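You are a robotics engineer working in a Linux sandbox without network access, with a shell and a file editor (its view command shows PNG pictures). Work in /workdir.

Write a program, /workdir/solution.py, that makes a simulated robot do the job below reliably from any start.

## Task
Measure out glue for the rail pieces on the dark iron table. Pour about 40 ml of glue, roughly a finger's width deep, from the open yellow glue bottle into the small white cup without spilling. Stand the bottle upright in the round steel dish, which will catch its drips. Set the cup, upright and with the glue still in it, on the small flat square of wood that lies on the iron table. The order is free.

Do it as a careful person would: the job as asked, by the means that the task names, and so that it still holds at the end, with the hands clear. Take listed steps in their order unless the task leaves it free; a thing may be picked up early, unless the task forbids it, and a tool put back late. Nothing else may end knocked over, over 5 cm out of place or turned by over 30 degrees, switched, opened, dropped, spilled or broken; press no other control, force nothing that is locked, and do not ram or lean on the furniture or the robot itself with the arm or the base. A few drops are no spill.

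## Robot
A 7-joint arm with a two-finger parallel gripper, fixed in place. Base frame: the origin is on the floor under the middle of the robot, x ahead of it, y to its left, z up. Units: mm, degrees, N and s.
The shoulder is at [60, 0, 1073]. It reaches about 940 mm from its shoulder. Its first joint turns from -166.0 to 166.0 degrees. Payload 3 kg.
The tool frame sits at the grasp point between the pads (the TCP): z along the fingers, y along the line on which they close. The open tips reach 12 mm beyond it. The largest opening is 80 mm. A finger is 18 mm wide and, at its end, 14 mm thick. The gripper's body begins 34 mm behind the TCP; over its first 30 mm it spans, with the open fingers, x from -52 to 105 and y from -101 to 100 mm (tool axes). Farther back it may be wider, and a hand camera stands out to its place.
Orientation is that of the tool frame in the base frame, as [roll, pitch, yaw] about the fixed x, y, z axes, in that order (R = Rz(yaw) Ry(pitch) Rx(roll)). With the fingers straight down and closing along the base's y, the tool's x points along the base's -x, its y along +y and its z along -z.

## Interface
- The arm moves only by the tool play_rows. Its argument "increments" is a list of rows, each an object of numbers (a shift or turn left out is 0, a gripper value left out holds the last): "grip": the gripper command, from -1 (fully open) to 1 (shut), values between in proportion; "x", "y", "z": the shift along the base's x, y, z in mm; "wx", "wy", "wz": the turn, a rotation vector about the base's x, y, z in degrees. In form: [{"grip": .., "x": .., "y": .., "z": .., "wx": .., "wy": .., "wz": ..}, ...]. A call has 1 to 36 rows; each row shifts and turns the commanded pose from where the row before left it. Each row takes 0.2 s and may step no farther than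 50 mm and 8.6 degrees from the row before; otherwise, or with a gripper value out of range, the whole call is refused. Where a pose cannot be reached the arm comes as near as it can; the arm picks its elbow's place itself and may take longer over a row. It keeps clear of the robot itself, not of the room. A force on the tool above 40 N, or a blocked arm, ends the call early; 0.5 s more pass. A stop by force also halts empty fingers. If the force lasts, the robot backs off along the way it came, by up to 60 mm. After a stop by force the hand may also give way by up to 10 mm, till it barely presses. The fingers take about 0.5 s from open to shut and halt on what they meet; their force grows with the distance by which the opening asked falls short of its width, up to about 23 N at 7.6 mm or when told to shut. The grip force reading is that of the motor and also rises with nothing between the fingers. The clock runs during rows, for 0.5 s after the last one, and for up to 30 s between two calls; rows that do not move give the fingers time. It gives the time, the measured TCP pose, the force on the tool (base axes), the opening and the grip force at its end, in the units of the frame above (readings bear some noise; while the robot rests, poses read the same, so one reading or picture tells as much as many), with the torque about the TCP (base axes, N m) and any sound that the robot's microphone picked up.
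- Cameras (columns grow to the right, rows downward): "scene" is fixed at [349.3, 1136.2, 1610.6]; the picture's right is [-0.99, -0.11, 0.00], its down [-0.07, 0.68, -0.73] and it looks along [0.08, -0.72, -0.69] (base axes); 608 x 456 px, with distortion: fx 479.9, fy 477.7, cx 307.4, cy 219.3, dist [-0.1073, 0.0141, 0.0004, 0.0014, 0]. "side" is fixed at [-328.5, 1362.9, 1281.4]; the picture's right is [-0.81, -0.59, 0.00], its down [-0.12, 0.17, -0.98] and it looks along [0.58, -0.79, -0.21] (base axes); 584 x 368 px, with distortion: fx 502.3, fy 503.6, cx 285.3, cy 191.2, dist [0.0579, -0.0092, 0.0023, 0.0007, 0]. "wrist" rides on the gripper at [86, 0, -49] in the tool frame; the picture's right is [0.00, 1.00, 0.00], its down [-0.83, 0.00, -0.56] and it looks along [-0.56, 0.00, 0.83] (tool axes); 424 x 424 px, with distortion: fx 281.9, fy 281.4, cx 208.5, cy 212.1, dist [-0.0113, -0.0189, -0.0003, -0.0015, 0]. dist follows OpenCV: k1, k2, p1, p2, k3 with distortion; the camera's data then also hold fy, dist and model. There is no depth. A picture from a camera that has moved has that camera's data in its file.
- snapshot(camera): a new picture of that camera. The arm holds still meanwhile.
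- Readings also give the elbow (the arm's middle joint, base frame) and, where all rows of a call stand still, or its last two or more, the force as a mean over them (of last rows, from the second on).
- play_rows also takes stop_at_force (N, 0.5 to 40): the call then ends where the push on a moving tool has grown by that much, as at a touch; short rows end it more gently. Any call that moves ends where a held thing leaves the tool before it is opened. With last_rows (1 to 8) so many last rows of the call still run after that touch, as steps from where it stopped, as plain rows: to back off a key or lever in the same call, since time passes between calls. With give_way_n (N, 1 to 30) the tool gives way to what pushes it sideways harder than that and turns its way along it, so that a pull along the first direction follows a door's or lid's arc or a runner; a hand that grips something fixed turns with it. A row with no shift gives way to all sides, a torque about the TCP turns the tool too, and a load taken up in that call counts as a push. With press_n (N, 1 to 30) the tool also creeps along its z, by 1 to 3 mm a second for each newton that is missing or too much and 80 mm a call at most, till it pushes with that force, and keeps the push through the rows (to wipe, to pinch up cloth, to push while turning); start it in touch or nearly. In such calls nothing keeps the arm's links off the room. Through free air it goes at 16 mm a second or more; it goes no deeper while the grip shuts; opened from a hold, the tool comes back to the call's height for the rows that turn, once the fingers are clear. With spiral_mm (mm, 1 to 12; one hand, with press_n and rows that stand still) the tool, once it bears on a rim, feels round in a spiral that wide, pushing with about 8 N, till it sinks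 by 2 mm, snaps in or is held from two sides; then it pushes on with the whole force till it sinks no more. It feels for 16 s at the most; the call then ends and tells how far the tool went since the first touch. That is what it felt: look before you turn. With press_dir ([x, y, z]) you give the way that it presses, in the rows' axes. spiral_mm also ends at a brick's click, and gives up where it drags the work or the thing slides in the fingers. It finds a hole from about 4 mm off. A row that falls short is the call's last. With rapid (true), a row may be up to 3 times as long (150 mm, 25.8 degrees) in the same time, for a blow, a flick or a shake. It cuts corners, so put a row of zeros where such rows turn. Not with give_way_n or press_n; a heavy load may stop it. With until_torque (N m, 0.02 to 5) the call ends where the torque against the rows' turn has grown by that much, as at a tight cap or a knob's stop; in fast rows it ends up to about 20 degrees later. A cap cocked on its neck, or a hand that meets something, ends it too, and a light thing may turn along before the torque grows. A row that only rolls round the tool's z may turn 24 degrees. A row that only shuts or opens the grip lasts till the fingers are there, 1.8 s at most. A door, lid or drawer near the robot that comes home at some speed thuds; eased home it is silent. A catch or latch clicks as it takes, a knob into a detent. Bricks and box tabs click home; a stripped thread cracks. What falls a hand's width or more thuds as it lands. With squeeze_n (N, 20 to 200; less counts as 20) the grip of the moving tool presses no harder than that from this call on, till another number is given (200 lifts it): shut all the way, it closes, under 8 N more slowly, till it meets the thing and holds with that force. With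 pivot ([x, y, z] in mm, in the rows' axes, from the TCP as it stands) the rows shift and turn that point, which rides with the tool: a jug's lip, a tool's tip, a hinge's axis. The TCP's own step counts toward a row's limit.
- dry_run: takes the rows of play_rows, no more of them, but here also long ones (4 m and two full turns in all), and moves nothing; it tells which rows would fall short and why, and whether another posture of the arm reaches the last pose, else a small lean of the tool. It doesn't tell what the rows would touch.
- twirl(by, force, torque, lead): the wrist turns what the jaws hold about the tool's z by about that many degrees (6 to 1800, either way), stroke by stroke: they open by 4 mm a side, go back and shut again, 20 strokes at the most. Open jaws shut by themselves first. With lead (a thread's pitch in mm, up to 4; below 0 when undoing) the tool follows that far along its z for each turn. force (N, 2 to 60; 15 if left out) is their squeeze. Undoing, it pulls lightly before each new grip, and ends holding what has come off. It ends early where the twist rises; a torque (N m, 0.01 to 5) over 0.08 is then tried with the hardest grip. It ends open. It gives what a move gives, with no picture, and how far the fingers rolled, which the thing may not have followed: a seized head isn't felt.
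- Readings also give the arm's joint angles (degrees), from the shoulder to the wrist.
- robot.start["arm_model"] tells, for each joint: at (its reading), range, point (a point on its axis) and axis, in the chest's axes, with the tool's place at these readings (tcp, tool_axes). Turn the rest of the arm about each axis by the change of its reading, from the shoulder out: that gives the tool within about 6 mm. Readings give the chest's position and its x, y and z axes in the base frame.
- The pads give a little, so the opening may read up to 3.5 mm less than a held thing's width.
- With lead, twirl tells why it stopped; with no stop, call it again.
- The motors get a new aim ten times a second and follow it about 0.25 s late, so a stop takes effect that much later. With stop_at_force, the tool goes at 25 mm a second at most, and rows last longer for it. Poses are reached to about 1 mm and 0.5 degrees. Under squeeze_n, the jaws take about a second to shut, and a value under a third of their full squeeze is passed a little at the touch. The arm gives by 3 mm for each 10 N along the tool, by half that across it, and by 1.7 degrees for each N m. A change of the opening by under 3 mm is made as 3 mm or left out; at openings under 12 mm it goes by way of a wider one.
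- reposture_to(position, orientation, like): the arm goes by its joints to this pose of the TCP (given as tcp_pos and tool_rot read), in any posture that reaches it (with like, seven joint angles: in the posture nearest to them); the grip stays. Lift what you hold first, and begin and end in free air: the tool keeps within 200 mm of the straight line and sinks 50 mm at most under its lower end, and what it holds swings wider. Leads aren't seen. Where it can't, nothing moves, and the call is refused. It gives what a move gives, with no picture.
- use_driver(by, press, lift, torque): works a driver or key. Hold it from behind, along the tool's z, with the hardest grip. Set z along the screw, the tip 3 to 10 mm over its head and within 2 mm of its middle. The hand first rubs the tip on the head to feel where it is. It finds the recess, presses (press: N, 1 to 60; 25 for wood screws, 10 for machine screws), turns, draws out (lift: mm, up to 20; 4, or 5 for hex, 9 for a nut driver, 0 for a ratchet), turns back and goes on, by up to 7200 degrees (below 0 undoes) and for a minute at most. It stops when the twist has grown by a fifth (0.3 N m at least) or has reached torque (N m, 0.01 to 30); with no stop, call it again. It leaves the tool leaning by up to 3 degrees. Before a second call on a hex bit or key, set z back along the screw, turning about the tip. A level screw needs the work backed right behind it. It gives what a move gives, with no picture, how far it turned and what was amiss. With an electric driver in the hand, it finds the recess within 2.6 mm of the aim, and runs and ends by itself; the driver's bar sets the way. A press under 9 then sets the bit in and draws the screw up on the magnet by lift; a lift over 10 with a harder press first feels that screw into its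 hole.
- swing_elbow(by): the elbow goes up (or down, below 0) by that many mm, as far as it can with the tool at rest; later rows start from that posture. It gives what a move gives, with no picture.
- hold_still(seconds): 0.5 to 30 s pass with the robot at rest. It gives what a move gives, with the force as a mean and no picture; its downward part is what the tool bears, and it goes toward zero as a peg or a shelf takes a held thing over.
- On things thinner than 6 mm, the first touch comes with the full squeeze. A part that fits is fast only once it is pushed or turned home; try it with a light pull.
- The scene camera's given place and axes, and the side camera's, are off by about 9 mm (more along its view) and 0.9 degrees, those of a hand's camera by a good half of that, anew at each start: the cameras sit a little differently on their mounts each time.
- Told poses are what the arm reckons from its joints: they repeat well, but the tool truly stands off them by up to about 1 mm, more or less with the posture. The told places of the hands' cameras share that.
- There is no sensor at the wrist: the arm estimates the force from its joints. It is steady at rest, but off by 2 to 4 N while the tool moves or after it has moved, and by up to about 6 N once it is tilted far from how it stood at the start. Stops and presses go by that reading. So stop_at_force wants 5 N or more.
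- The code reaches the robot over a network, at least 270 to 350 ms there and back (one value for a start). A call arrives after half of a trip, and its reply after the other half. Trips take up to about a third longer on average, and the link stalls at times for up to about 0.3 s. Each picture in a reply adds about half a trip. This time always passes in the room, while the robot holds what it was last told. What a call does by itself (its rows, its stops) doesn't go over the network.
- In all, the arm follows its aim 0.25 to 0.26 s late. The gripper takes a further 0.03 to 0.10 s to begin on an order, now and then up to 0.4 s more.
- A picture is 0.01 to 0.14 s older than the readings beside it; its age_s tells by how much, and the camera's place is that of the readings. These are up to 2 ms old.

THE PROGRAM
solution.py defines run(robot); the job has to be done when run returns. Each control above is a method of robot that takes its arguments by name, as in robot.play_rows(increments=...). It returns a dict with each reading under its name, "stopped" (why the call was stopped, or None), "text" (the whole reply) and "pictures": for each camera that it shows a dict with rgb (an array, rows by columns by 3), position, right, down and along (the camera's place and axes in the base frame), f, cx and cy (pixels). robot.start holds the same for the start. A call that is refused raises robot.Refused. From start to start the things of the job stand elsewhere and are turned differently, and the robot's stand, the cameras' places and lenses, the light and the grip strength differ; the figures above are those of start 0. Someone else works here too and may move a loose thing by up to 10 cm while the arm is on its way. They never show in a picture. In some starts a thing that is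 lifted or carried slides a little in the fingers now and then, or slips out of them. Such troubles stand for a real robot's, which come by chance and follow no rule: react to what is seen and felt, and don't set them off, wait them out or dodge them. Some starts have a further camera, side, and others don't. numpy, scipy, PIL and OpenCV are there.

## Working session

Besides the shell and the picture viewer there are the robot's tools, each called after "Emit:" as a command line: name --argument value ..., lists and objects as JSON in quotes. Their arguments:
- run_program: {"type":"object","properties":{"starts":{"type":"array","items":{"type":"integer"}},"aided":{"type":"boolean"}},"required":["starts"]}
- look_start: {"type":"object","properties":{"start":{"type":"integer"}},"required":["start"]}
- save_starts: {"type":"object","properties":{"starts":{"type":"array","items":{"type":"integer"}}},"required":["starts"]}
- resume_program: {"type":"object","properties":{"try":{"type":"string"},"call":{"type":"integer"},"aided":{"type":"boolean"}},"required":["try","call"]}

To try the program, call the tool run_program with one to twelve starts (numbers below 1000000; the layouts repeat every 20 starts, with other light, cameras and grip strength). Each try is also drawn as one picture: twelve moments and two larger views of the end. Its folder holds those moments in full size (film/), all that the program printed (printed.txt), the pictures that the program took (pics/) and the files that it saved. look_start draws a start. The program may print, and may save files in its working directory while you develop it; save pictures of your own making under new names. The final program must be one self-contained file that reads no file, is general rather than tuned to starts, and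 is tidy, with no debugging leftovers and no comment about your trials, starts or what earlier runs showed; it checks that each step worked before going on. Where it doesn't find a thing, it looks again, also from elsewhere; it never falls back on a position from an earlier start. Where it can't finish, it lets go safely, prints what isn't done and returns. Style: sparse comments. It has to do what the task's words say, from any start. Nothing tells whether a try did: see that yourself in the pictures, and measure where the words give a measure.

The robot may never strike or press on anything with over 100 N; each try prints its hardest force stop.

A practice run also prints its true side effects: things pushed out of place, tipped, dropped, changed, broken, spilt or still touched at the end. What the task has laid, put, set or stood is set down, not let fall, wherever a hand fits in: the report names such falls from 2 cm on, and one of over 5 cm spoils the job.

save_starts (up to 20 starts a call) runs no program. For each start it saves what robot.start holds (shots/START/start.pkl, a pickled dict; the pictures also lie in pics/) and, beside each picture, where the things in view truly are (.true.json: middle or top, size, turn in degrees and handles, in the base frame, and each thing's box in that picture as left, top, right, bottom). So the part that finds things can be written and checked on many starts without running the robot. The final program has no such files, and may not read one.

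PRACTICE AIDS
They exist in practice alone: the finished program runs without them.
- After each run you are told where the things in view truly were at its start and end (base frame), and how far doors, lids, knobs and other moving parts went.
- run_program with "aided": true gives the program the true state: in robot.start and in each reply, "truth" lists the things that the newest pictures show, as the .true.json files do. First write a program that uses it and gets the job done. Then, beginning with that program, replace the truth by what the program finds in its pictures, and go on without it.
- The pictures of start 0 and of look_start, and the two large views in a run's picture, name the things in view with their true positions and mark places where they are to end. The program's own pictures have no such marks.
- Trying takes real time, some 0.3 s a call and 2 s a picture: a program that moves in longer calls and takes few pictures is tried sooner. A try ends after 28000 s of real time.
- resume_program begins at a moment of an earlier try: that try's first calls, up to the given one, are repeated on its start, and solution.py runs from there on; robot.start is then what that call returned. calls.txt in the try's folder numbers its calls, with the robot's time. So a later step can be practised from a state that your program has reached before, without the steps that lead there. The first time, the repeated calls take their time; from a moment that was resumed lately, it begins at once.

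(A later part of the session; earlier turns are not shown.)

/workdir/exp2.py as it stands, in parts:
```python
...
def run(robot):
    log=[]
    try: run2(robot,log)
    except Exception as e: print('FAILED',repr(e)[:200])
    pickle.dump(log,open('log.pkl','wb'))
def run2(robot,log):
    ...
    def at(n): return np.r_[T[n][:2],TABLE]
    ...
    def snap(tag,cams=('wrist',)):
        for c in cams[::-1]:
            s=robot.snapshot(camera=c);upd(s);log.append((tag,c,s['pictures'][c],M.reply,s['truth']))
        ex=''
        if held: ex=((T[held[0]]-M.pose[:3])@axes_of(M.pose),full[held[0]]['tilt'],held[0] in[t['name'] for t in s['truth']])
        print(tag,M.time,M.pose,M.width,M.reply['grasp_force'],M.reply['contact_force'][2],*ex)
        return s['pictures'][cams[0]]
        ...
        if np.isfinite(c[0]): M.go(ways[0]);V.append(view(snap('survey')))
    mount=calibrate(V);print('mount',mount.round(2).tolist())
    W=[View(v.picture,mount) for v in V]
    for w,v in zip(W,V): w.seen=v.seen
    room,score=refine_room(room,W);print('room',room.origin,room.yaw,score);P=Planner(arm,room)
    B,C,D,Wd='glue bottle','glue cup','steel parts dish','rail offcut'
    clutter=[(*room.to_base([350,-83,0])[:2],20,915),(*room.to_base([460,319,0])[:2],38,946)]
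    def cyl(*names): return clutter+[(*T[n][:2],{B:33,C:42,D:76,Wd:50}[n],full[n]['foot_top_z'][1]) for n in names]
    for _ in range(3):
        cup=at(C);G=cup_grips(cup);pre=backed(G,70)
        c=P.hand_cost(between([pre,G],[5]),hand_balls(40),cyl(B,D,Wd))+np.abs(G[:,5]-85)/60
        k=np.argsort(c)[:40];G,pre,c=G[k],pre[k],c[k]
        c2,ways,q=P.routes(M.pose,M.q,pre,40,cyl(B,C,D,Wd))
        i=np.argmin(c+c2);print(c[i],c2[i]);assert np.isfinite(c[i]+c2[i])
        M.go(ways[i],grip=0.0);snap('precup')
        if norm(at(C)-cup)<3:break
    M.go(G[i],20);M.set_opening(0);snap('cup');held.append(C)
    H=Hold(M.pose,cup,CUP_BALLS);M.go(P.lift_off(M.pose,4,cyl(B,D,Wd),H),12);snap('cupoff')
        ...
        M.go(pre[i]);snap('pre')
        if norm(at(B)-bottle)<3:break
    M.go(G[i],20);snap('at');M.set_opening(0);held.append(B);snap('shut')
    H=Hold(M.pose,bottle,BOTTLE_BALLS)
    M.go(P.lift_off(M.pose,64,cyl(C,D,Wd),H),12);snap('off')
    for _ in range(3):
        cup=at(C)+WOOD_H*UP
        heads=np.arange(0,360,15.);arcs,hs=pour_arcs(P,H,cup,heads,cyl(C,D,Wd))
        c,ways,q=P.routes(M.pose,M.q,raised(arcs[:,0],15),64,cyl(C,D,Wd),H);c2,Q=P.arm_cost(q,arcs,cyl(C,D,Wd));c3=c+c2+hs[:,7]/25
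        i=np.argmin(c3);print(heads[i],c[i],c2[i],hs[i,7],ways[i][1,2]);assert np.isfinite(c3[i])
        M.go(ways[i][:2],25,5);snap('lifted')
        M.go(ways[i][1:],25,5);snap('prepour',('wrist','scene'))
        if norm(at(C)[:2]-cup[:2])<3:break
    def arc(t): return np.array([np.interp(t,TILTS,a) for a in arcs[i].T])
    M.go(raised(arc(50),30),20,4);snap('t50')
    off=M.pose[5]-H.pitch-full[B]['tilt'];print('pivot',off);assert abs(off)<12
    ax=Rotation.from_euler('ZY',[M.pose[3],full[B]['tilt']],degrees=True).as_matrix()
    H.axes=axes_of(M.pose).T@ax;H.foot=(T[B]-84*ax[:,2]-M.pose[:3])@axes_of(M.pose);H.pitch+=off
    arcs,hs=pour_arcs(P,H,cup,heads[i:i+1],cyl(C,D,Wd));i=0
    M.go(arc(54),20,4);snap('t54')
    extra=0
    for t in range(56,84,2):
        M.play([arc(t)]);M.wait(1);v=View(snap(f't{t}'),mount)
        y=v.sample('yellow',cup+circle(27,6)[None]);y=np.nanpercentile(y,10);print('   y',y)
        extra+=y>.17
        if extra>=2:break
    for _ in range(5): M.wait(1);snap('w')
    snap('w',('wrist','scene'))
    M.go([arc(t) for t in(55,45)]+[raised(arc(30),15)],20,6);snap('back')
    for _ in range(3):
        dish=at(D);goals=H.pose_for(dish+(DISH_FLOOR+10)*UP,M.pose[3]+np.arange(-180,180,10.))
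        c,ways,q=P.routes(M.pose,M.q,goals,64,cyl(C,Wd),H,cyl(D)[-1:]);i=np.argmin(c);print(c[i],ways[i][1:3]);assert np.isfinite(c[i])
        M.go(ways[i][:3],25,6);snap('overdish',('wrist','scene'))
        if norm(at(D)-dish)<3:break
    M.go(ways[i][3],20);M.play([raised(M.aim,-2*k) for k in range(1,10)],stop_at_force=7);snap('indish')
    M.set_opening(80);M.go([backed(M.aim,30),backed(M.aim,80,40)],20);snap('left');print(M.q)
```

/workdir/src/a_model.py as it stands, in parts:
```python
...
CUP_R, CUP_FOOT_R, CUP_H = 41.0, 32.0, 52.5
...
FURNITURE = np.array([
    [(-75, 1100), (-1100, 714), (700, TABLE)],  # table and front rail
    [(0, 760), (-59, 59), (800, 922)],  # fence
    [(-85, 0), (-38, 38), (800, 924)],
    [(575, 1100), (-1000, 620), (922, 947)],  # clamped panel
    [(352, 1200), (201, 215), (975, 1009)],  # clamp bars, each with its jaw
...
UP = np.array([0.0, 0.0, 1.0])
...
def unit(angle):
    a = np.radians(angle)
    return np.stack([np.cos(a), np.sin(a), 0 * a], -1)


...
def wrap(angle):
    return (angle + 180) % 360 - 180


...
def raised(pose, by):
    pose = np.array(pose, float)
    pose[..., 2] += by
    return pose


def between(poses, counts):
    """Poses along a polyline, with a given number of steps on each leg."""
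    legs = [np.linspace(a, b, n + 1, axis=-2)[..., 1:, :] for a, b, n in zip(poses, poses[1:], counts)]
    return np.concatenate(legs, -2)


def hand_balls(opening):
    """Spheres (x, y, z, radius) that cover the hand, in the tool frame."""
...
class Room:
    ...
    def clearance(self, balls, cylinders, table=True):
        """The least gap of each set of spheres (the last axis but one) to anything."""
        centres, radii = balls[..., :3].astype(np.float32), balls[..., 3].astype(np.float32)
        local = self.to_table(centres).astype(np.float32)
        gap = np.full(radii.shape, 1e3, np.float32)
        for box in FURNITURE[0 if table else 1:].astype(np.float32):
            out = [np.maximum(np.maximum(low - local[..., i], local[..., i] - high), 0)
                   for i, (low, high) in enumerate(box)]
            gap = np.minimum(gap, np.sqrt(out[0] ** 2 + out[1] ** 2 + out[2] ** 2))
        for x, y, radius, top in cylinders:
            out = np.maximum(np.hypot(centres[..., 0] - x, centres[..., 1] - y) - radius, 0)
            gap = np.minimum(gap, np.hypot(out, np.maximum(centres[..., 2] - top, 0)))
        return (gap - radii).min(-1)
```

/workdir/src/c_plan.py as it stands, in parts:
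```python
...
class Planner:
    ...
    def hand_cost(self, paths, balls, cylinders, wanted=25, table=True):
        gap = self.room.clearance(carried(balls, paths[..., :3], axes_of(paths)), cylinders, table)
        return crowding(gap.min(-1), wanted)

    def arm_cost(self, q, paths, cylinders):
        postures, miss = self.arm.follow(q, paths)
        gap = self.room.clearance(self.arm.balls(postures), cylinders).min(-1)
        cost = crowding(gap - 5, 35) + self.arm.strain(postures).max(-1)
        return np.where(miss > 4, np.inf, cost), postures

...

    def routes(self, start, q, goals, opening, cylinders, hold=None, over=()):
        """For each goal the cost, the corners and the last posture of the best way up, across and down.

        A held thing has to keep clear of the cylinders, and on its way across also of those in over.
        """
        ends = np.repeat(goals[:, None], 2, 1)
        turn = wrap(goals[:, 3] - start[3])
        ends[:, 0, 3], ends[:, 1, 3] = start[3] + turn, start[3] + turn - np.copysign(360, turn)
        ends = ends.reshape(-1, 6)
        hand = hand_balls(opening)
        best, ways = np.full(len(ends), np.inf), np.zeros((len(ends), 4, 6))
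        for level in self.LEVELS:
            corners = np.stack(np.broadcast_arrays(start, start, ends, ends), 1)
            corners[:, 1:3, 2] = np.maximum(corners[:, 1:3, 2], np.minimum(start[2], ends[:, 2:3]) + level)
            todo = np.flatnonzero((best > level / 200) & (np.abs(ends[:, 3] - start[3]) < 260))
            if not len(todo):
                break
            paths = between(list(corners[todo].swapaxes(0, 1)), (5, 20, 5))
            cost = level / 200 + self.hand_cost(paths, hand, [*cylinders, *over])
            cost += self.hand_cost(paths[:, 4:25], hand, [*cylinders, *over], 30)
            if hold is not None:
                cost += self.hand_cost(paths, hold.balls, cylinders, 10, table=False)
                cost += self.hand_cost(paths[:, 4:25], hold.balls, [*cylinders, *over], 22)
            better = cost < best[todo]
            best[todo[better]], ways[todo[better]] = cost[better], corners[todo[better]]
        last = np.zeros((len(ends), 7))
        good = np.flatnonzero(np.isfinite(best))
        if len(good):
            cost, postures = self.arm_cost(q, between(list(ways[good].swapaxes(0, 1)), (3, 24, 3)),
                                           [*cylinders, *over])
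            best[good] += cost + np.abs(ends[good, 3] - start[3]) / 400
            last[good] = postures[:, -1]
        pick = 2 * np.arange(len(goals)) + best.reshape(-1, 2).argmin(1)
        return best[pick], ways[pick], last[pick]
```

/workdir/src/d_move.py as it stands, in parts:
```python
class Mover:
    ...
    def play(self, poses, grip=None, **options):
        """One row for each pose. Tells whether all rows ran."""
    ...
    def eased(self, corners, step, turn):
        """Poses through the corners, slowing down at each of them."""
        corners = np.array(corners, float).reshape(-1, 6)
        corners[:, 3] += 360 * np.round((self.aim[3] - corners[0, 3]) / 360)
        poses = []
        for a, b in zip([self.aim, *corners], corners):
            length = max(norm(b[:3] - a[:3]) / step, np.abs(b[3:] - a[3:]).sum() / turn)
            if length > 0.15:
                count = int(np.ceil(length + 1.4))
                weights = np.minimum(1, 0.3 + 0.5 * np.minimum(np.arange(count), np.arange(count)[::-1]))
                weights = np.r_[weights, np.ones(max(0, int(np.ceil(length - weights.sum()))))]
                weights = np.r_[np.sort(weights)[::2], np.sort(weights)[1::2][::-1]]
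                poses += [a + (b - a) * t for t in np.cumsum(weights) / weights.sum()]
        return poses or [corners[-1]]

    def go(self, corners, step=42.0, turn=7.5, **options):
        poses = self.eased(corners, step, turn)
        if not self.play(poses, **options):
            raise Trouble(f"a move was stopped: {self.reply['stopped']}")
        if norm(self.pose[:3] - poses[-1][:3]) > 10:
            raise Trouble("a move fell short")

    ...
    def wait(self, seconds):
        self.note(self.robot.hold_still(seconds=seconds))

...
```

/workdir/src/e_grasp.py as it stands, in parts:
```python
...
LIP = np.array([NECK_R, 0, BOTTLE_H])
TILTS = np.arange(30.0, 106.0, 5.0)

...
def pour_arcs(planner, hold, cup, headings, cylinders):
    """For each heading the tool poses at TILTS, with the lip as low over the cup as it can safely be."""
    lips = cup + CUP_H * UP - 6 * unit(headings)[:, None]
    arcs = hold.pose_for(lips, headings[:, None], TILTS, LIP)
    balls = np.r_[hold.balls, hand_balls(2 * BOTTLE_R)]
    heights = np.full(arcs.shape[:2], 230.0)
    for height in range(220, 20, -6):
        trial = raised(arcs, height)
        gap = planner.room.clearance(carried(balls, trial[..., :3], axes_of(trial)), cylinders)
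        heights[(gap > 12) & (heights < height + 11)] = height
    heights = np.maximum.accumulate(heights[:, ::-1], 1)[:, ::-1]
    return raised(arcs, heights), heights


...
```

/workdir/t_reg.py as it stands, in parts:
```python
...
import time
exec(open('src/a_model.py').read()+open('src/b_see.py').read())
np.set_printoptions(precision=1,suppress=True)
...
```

```bash
cd /workdir; python3 - <<'E'
s=open('src/c_plan.py').read()
a=s.index("    def routes(self")
s=s[:a]+'''    def routes(self, start, q, goals, opening, cylinders, hold=None, over=()):
        """For each goal the cost, the corners and the last posture of the best way up, across and down.

        The cylinders in over may be touched at the way's two ends by a held thing.
        """
        ends = np.repeat(goals[:, None], 2, 1)
        turn = wrap(goals[:, 3] - start[3])
        ends[:, 0, 3], ends[:, 1, 3] = start[3] + turn, start[3] + turn - np.copysign(360, turn)
        ends = ends.reshape(-1, 6)
        hand, things = hand_balls(opening), [*cylinders, *over]
        best, ways = np.full(len(ends), np.inf), np.zeros((len(ends), 5, 6))
        for level, detour in itertools.product(self.LEVELS, range(3)):
            cost = level / 150 + 0.15 * (detour > 0)
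            todo = np.flatnonzero((best > cost) & (np.abs(ends[:, 3] - start[3]) < 260))
            if not len(todo):
                continue
            corners = np.stack(np.broadcast_arrays(start, start, start, ends[todo], ends[todo]), 1)
            corners[:, 1:4, 2] = np.maximum(corners[:, 1:4, 2], np.minimum(start[2], ends[todo, 2:3]) + level)
            corners[:, 2] = (corners[:, 1] + corners[:, 3]) / 2
            if detour:
                corners[:, 2] = corners[:, 2 * detour - 1] - np.r_[140 * unit(self.room.yaw), 0, 0, 0]
            paths = between(list(corners.swapaxes(0, 1)), (5, *[(11, 11), (7, 17), (17, 7)][detour], 5))
            cost += self.hand_cost(paths, hand, things) + self.hand_cost(paths[:, 4:-5], hand, things) / 2
            if hold is not None:
                cost += self.hand_cost(paths, hold.balls, cylinders, 10, table=False)
                cost += self.hand_cost(paths[:, 4:-5], hold.balls, things, 22)
            better = cost < best[todo]
            best[todo[better]], ways[todo[better]] = cost[better], corners[better]
        last = np.zeros((len(ends), 7))
        good = np.flatnonzero(np.isfinite(best))
        if len(good):
            cost, postures = self.arm_cost(q, between(list(ways[good].swapaxes(0, 1)), (3, 16, 16, 3)), things)
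            best[good] += cost + np.abs(ends[good, 3] - start[3]) / 400
            last[good] = postures[:, -1]
        pick = 2 * np.arange(len(goals)) + best.reshape(-1, 2).argmin(1)
        return best[pick], ways[pick], last[pick]
'''
open('src/c_plan.py','w').write(s)
s=open('src/a_model.py').read()
s=s.replace("""        for box in FURNITURE[0 if table else 1:].astype(np.float32):
""","""        flat = local.reshape(-1, 3)
        boxes = FURNITURE[0 if table else 1:].astype(np.float32)
        for box in boxes[((boxes[..., 0] < flat.max(0) + 110) & (boxes[..., 1] > flat.min(0) - 110)).all(1)]:
""")
open('src/a_model.py','w').write(s)
s=open('src/d_move.py').read()
s=s.replace("""        poses = []
        for a, b in zip([self.aim""","""        if len(corners) > 3 and np.allclose(corners[2], (corners[1] + corners[3]) / 2):
            corners = np.delete(corners, 2, 0)
        poses = []
        for a, b in zip([self.aim""")
open('src/d_move.py','w').write(s)
s=open('src/e_grasp.py').read()
s=s.replace("TILTS = np.arange(30.0, 106.0, 5.0)","TILTS = np.arange(0.0, 101.0, 5.0)")
s=s.replace("lips = cup + CUP_H * UP - 6 * unit(headings)[:, None]","lips = cup + CUP_H * UP - np.interp(TILTS, (0, 45), (65, 6))[:, None] * unit(headings)[:, None]")
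s=s.replace("230.0)","250.0)").replace("range(220, 20, -6)","range(244, 20, -6)").replace("gap > 12","gap > np.interp(TILTS, (30, 55), (24, 13))")
open('src/e_grasp.py','w').write(s)
s=open('exp2.py').read()
s=s.replace("""    try: run2(robot,log)
    except Exception as e: print('FAILED',repr(e)[:200])
""","""    import contextlib,traceback
    with open('out.txt','w') as f,contextlib.redirect_stdout(f):
        try: run2(robot,log);e='ok'
        except Exception as x: e='FAILED '+repr(x)[:100];print(traceback.format_exc())
    print(e)
""")
a=s.index("    for _ in range(3):\n        bottle=at(B)");b=s.index("    def arc(t)")
body=s[a:b].replace("raised(arcs[:,0],15)","arcs[:,0]").replace("hs[:,7]/25","hs[:,13]/25").replace("hs[i,7]","hs[i,13]").replace("M.go(ways[i][1:],25,5)","M.go(ways[i][[1,1,2,3,4]][1:],25,5)").replace("M.go(ways[i][:2],25,5);snap('lifted')","M.go(ways[i][:2],18,5);snap('lifted')")
body="    for attempt in range(3):\n      try:\n"+''.join('    '+l+'\n' for l in body.splitlines())+"        break\n      except Trouble as e:\n        print('SLIP',e,M.pose,M.width);held.clear();M.wait(1);snap('slip',('wrist','scene'));print(full[B])\n"
s=s[:a]+body+s[b:]
s=s.replace("M.go(raised(arc(50),30),20,4);","M.play([arc(t)+[0,0,t/2,0,0,0] for t in np.linspace(2,50,14)]);")
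s=s.replace("M.go([arc(t) for t in(55,45)]+[raised(arc(30),15)],20,6)","M.play([arc(u) for u in np.linspace(t,0,22)])")
s=s.replace("M.go(ways[i][:3],25,6);snap('overdish'","M.go(ways[i][:4],25,6);snap('overdish'").replace("M.go(ways[i][3],20)","M.go(ways[i][4],20)").replace("ways[i][1:3]","ways[i][[1,3]]")
open('exp2.py','w').write(s)
E
cat src/a_model.py src/b_see.py src/c_plan.py src/d_move.py src/e_grasp.py exp2.py > solution.py
```

```text
(no output)
```

Emit:
run_program --starts '[1,12,14]' --aided true

```text
start 1: the program ran to its end; ended at 165 s after 109 calls; force stops 0; side effects: none; picture: runs/007_start1/film.png
truly, at the start (base frame, mm): glue bottle middle [764.0, -306.0, 944.0], turned -128.0 degrees; glue cup middle [660.0, -215.0, 886.0], turned 134.0 degrees; steel parts dish middle [701.0, 30.0, 881.0], turned 70.0 degrees; rail offcut middle [500.0, -29.0, 870.0], turned -88.0 degrees; red nozzle cover middle [560.0, -387.0, 907.0], turned 45.0 degrees; nozzle cap middle [560.0, -387.0, 886.0], turned 45.0 degrees
truly, at the end (base frame, mm): glue bottle middle [700.0, 34.0, 958.0], turned 1.0 degrees; glue cup middle [500.0, -30.0, 906.0], turned 134.0 degrees; steel parts dish middle [701.0, 30.0, 881.0], turned 70.0 degrees; rail offcut middle [500.0, -29.0, 870.0], turned -88.0 degrees; oil jar lid middle [849.0, -120.0, 865.0], turned 45.0 degrees; wax sponge middle [905.0, 56.0, 876.0]; oil brush middle [951.0, -103.0, 868.0], turned 133.0 degrees; jar of finishing oil middle [923.0, -181.0, 903.0], turned 45.0 degrees; wax tin lid middle [994.0, 180.0, 866.0], turned 65.0 degrees; fence middle [640.0, -348.0, 891.0], slid to 0.0 (shut -920.0, open 570.0); upper right bar clamp pull pin middle [910.0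, -325.0, 934.0], slid to -0.0 (shut 0.0, open 7.0); upper right bar clamp tail stop middle [917.0, -331.0, 986.0], slid to 0.0 (shut -337.0, open 180.0); tin of paste wax middle [1082.0, 92.0, 878.0], turned 45.0 degrees; red nozzle cover middle [560.0, -387.0, 907.0], turned 45.0 degrees; right bar clamp pull pin middle [1155.0, -80.0, 964.0], slid to -0.0 (shut 0.0, open 7.0)
truly, parts that move: upper right bar clamp tail stop slides from -337 (shut) to 180 (open) mm: 0 at the start, 0 to 0 on the way, 0 at the end; fence slides from -920 (shut) to 570 (open) mm: 0 at the start, 0 to 0 on the way, 0 at the end; upper right bar clamp pull pin slides from 0 (shut) to 7 (open) mm: -0 at the start, -0 to -0 on the way, -0 at the end; middle bar clamp pull pin slides from 0 (shut) to 7 (open) mm: -0 at the start, -0 to -0 on the way, -0 at the end; fence lock lever turns from 0 (shut) to 75 (open) degrees: -0 at the start, -0 to -0 on the way, -0 at the end; middle bar clamp tail stop slides from -337 (shut) to 180 (open) mm: 0 at the start, 0 to 0 on the way, 0 at the end; right bar clamp pull pin slides from 0 (shut) to 7 (open) mm: -0 at the start, -0 to -0 on the way, -0 at the end
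FAILED Trouble('a move fell short')

start 12: the program ran to its end; ended at 23 s after 8 calls; force stops 0; side effects: none; picture: runs/007_start12/film.png
truly, at the start (base frame, mm): glue bottle middle [572.0, 414.0, 944.0], turned 16.0 degrees; glue cup middle [687.0, 419.0, 886.0], turned -107.0 degrees; steel parts dish middle [434.0, 580.0, 881.0], turned 117.0 degrees; rail offcut middle [447.0, 385.0, 870.0], turned -5.0 degrees; fence lock lever middle [197.0, 256.0, 777.0], turned to -0.0 degrees (shut 0.0, open 75.0)
truly, at the end (base frame, mm): glue bottle middle [572.0, 414.0, 944.0], turned 16.0 degrees; glue cup middle [687.0, 419.0, 886.0], turned -107.0 degrees; steel parts dish middle [434.0, 580.0, 881.0], turned 117.0 degrees; rail offcut middle [447.0, 385.0, 870.0], turned -5.0 degrees; red nozzle cover middle [670.0, 173.0, 907.0], turned 90.0 degrees; fence middle [699.0, 256.0, 891.0], slid to 0.0 (shut -920.0, open 570.0); nozzle cap middle [670.0, 173.0, 886.0], turned 90.0 degrees; upper right bar clamp tail stop middle [882.0, 464.0, 986.0], slid to 0.0 (shut -337.0, open 180.0)
truly, parts that move: fence lock lever turns from 0 (shut) to 75 (open) degrees: -0 at the start, -0 to -0 on the way, -0 at the end; upper right bar clamp tail stop slides from -337 (shut) to 180 (open) mm: 0 at the start, 0 to 0 on the way, 0 at the end; fence slides from -920 (shut) to 570 (open) mm: 0 at the start, 0 to 0 on the way, 0 at the end; upper right bar clamp pull pin slides from 0 (shut) to 7 (open) mm: -0 at the start, -0 to -0 on the way, -0 at the end
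FAILED AssertionError()

start 14: the program ran to its end; ended at 157 s after 108 calls; force stops 0; side effects: none; picture: runs/007_start14/film.png
truly, at the start (base frame, mm): glue bottle middle [764.0, 154.0, 944.0], turned 124.0 degrees; glue cup middle [677.0, 434.0, 886.0], turned 21.0 degrees; steel parts dish middle [500.0, 570.0, 881.0], turned 90.0 degrees; rail offcut middle [501.0, 369.0, 870.0], turned 15.0 degrees; red nozzle cover middle [670.0, 173.0, 907.0], turned 90.0 degrees; fence middle [699.0, 256.0, 891.0], slid to 0.0 (shut -920.0, open 570.0); nozzle cap middle [670.0, 173.0, 886.0], turned 90.0 degrees; fence lock lever middle [197.0, 256.0, 777.0], turned to -0.0 degrees (shut 0.0, open 75.0)
truly, at the end (base frame, mm): glue bottle middle [500.0, 569.0, 958.0], turned -178.0 degrees; glue cup middle [502.0, 370.0, 906.0], turned 51.0 degrees; steel parts dish middle [500.0, 570.0, 881.0], turned 90.0 degrees; rail offcut middle [501.0, 369.0, 870.0], turned 15.0 degrees; oil jar lid middle [685.0, 565.0, 865.0], turned 90.0 degrees; wax sponge middle [600.0, 730.0, 876.0]; jar of finishing oil middle [780.0, 575.0, 903.0], turned 90.0 degrees; oil brush middle [745.0, 650.0, 868.0], turned 178.0 degrees; fence middle [699.0, 256.0, 891.0], slid to 0.0 (shut -920.0, open 570.0); red nozzle cover middle [670.0, 173.0, 907.0], turned 90.0 degrees; upper right bar clamp tail stop middle [882.0, 464.0, 986.0], slid to 0.0 (shut -337.0, open 180.0); upper right bar clamp pull pin middle [873.0, 464.0, 934.0], slid to -0.0 (shut 0.0, open 7.0); nozzle cap middle [670.0, 173.0, 886.0], turned 90.0 degrees; wax tin lid middle [575.0, 880.0, 866.0], turned 110.0 degrees
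truly, parts that move: fence slides from -920 (shut) to 570 (open) mm: 0 at the start, 0 to 0 on the way, 0 at the end; fence lock lever turns from 0 (shut) to 75 (open) degrees: -0 at the start, -0 to -0 on the way, -0 at the end; upper right bar clamp tail stop slides from -337 (shut) to 180 (open) mm: 0 at the start, 0 to 0 on the way, 0 at the end; upper right bar clamp pull pin slides from 0 (shut) to 7 (open) mm: -0 at the start, -0 to -0 on the way, -0 at the end; middle bar clamp pull pin slides from 0 (shut) to 7 (open) mm: -0 at the start, -0 to -0 on the way, -0 at the end; middle bar clamp tail stop slides from -337 (shut) to 180 (open) mm: 0 at the start, 0 to 0 on the way, 0 at the end
ok
```

```bash
cd /workdir && ls && ls runs && cat src/a_model.py
```

```text
ba.py
ba14.pkl
carve.py
exp1.py
exp2.py
exp3.py
kin.py
lib.py
meas.py
mont.py
ortho.py
ov.py
pics
runs
shots
showlog.py
solution.py
src
start0
t_reg.py
tab.py
v
vol.py
wire.py
002_start14
003_start9
004_start9
005_start9
006_start9
007_start1
007_start12
007_start14
"""Sets the cup on the wooden square, pours 40 ml of glue into it and stands the bottle in the dish.

Units are mm and degrees. A pose is [x, y, z, heading, lean, pitch] of the TCP: pitch 0 has the
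fingers level and the camera on top, pitch 90 has them straight down.
"""
import itertools

import cv2
import numpy as np
from scipy import ndimage
from scipy.optimize import brentq, least_squares
from scipy.spatial.transform import Rotation

TABLE = 860.0
BOTTLE_R, BOTTLE_H, SHOULDER_H, NECK_H, NECK_R = 32.0, 168.0, 137.0, 148.0, 17.0
CUP_R, CUP_FOOT_R, CUP_H = 41.0, 32.0, 52.5
DISH_R, DISH_H, DISH_FLOOR = 75.0, 41.5, 2.0
WOOD_L, WOOD_W, WOOD_H = 85.0, 70.0, 19.5
WANTED_ML = 40.0

# The saw's furniture as x, y and z ranges, from where the fence crosses the table's front edge.
FURNITURE = np.array([
    [(-75, 1100), (-1100, 714), (700, TABLE)],  # table and front rail
    [(0, 760), (-59, 59), (800, 922)],  # fence
    [(-85, 0), (-38, 38), (800, 924)],
    [(575, 1100), (-1000, 620), (922, 947)],  # clamped panel
    [(352, 1200), (201, 215), (975, 1009)],  # clamp bars, each with its jaw
    [(540, 588), (182, 234), (922, 1045)],
    [(352, 1200), (-627, -613), (975, 1009)],
    [(540, 588), (-646, -594), (922, 1045)],
    [(352, 560), (-211, -197), (888, 922)],
    [(540, 580), (-230, -178), (860, 970)],
    [(352, 560), (556, 570), (888, 922)],
    [(540, 580), (537, 589), (860, 970)],
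], float)

CAMERA_AT, CAMERA_ALONG = np.array([86.0, 0.0, -49.0]), np.array([-0.56, 0.0, 0.83])
UP = np.array([0.0, 0.0, 1.0])
LEVEL_TOOL = np.array([[0.0, 0.0, 1.0], [0.0, -1.0, 0.0], [1.0, 0.0, 0.0]])


class Trouble(Exception):
    """A step did not work."""


def unit(angle):
    a = np.radians(angle)
    return np.stack([np.cos(a), np.sin(a), 0 * a], -1)


def yaw_matrix(angle):
    return Rotation.from_euler("z", angle, degrees=True).as_matrix()


def wrap(angle):
    return (angle + 180) % 360 - 180


def norm(v):
    return np.linalg.norm(v, axis=-1)


def bearing(v):
    return np.degrees(np.arctan2(v[..., 1], v[..., 0]))


def axes_of(pose):
    angles = np.asarray(pose, float)[..., 3:]
    turn = Rotation.from_euler("ZXY", angles.reshape(-1, 3), degrees=True).as_matrix()
    return (turn @ LEVEL_TOOL).reshape(angles.shape[:-1] + (3, 3))


def pose_of(position, axes):
    return np.r_[position, Rotation.from_matrix(axes @ LEVEL_TOOL.T).as_euler("ZXY", degrees=True)]


def raised(pose, by):
    pose = np.array(pose, float)
    pose[..., 2] += by
    return pose


def between(poses, counts):
    """Poses along a polyline, with a given number of steps on each leg."""
    legs = [np.linspace(a, b, n + 1, axis=-2)[..., 1:, :] for a, b, n in zip(poses, poses[1:], counts)]
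    return np.concatenate(legs, -2)


def hand_balls(opening):
    """Spheres (x, y, z, radius) that cover the hand, in the tool frame."""
    balls = [(0, y, -56, 22) for y in np.linspace(-80, 80, 9)]
    balls += [(0, y, -94, 32) for y in np.linspace(-72, 72, 6)]
    balls += [(-35, y, z, 20) for y in (-7, 7) for z in (-58, -80)]
    balls += [(97, 0, -65, 24), (70, 0, -80, 10), (50, 0, -92, 12), (0, 75, -128, 16), (-43, -43, -122, 28)]
    for side in (-1, 1):
        balls += [(0, side * (opening / 2 + out), z, r)
                  for out, z, r in ((7, 4, 9), (8, -6, 10), (15, -20, 11), (17, -32, 11))]
    return np.array(balls, float)


def ring_balls(radius, height, ball, count=10):
    centres = (radius - ball) * unit(np.arange(count) * 360 / count) + height * UP
    return np.c_[centres, np.full(count, ball)]


BOTTLE_BALLS = np.r_[[(0, 0, h, BOTTLE_R) for h in (32, 52, 72, 92, 112)], ring_balls(BOTTLE_R + 1, 4, 5),
                     ring_balls(BOTTLE_R + 1, SHOULDER_H - 3, 5), ring_balls(NECK_R + 1, BOTTLE_H - 3, 4, 6)]
CUP_BALLS = np.r_[[(0, 0, 30, 30)], ring_balls(CUP_FOOT_R + 1, 4, 5), ring_balls(CUP_R + 2, CUP_H - 5, 6)]


def carried(balls, position, axes):
    centres = balls[:, :3] @ np.swapaxes(axes, -1, -2) + position[..., None, :]
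    return np.concatenate([centres, np.broadcast_to(balls[:, 3:], centres.shape[:-1] + (1,))], -1)


class Arm:
    """Kinematics for many postures at once."""

    def __init__(self, start):
        model, chest = start["arm_model"], np.array(start["chest position"])
        self.at, self.limits = np.array(model["at"]), np.array(model["range"])
        self.points = np.array(model["point"]) + chest
        self.axes = np.array(model["axis"]) / norm(np.array(model["axis"]))[:, None]
        self.tcp = np.array(model["tcp"]) + chest
        self.tool = Rotation.from_matrix(np.array(model["tool_axes"]).T).as_matrix()
        self.shoulder = self.points[0]
        self.cross = np.array([np.cross(np.eye(3), axis) for axis in self.axes])

    def forward(self, q):
        a = np.radians(q - self.at)[..., None, None]
        turns = np.eye(3) + np.sin(a) * self.cross + (1 - np.cos(a)) * (self.cross @ self.cross)
        frame, shift = np.broadcast_to(np.eye(3), q.shape[:-1] + (3, 3)), 0.0
        points, axes = [], []
        for i in range(7):
            points.append(frame @ self.points[i] + shift)
            axes.append(frame @ self.axes[i])
            frame = frame @ turns[..., i, :, :]
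            shift = points[-1] - frame @ self.points[i]
        return frame @ self.tcp + shift, frame @ self.tool, np.stack(points, -2), np.stack(axes, -2)

    def solve(self, q, poses, rounds):
        """The nearest postures that reach the poses, and by how many mm they miss."""
        goal = axes_of(poses)
        for _ in range(rounds):
            tcp, tool, points, axes = self.forward(q)
            turn = Rotation.from_matrix(goal @ np.swapaxes(tool, 1, 2)).as_rotvec()
            error = np.c_[(poses[:, :3] - tcp) / 300, turn]
            jt = np.concatenate([np.cross(axes, tcp[:, None] - points) / 300, axes], -1)
            step = (jt @ np.linalg.solve(np.swapaxes(jt, 1, 2) @ jt + 1e-3 * np.eye(6), error[..., None]))[..., 0]
            step /= np.maximum(1, np.abs(step).max(1, keepdims=True) / 0.3)
            q = np.clip(q + np.degrees(step), *self.limits.T)
        return q, 300 * norm(error)

    def follow(self, q, paths):
        q = np.broadcast_to(q, (len(paths), 7))
        postures, miss = [], 0
        for i in range(paths.shape[1]):
            q, error = self.solve(q, paths[:, i], 4)
            postures.append(q)
            miss = np.maximum(miss, error)
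        return np.stack(postures, 1), miss

    def strain(self, q):
        """Zero for an easy posture; grows near a joint's end, a straight wrist or a straight elbow."""
        room = np.minimum(q - self.limits[:, 0], self.limits[:, 1] - q)
        cost = (np.maximum(0, 1 - room / 22) ** 2).sum(-1) * 2
        return cost + np.maximum(0, (30 - q[..., 5]) / 15) ** 2 + np.maximum(0, (45 - q[..., 3]) / 20) ** 2

    def balls(self, q):
        _, _, points, axes = self.forward(q)
        wrist, fore, hinge, along = points[..., 4, :], axes[..., 4, :], axes[..., 5, :], axes[..., 6, :]
        head = points[..., 6, :] - 107 * along
        spheres = [(wrist - back * fore + side * hinge, r) for back, side, r in (
            (384, 0, 65), (330, 0, 58), (270, 0, 58), (200, 45, 52), (140, 75, 42), (70, 85, 42),
            (0, 78, 56), (0, 20, 52), (0, -22, 52))]
        spheres += [((wrist + head) / 2, 50)] + [(head + d * along, 48) for d in (-38, 0, 38, 68)]
        return np.stack([np.concatenate([c, np.full(c.shape[:-1] + (1,), r)], -1) for c, r in spheres], -2)


class Room:
    """The furniture, placed in the base frame, and upright cylinders (x, y, radius, top)."""

    def __init__(self, origin, yaw):
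        self.origin, self.yaw, self.frame = np.r_[origin[:2], 0.0], yaw, yaw_matrix(yaw)

    def to_base(self, points):
        return np.asarray(points, float) @ self.frame.T + self.origin

    def to_table(self, points):
        return (np.asarray(points, float) - self.origin) @ self.frame

    def clearance(self, balls, cylinders, table=True):
        """The least gap of each set of spheres (the last axis but one) to anything."""
        centres, radii = balls[..., :3].astype(np.float32), balls[..., 3].astype(np.float32)
        local = self.to_table(centres).astype(np.float32)
        gap = np.full(radii.shape, 1e3, np.float32)
        flat = local.reshape(-1, 3)
        boxes = FURNITURE[0 if table else 1:].astype(np.float32)
        for box in boxes[((boxes[..., 0] < flat.max(0) + 110) & (boxes[..., 1] > flat.min(0) - 110)).all(1)]:
            out = [np.maximum(np.maximum(low - local[..., i], local[..., i] - high), 0)
                   for i, (low, high) in enumerate(box)]
            gap = np.minimum(gap, np.sqrt(out[0] ** 2 + out[1] ** 2 + out[2] ** 2))
        for x, y, radius, top in cylinders:
            out = np.maximum(np.hypot(centres[..., 0] - x, centres[..., 1] - y) - radius, 0)
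            gap = np.minimum(gap, np.hypot(out, np.maximum(centres[..., 2] - top, 0)))
        return (gap - radii).min(-1)
```

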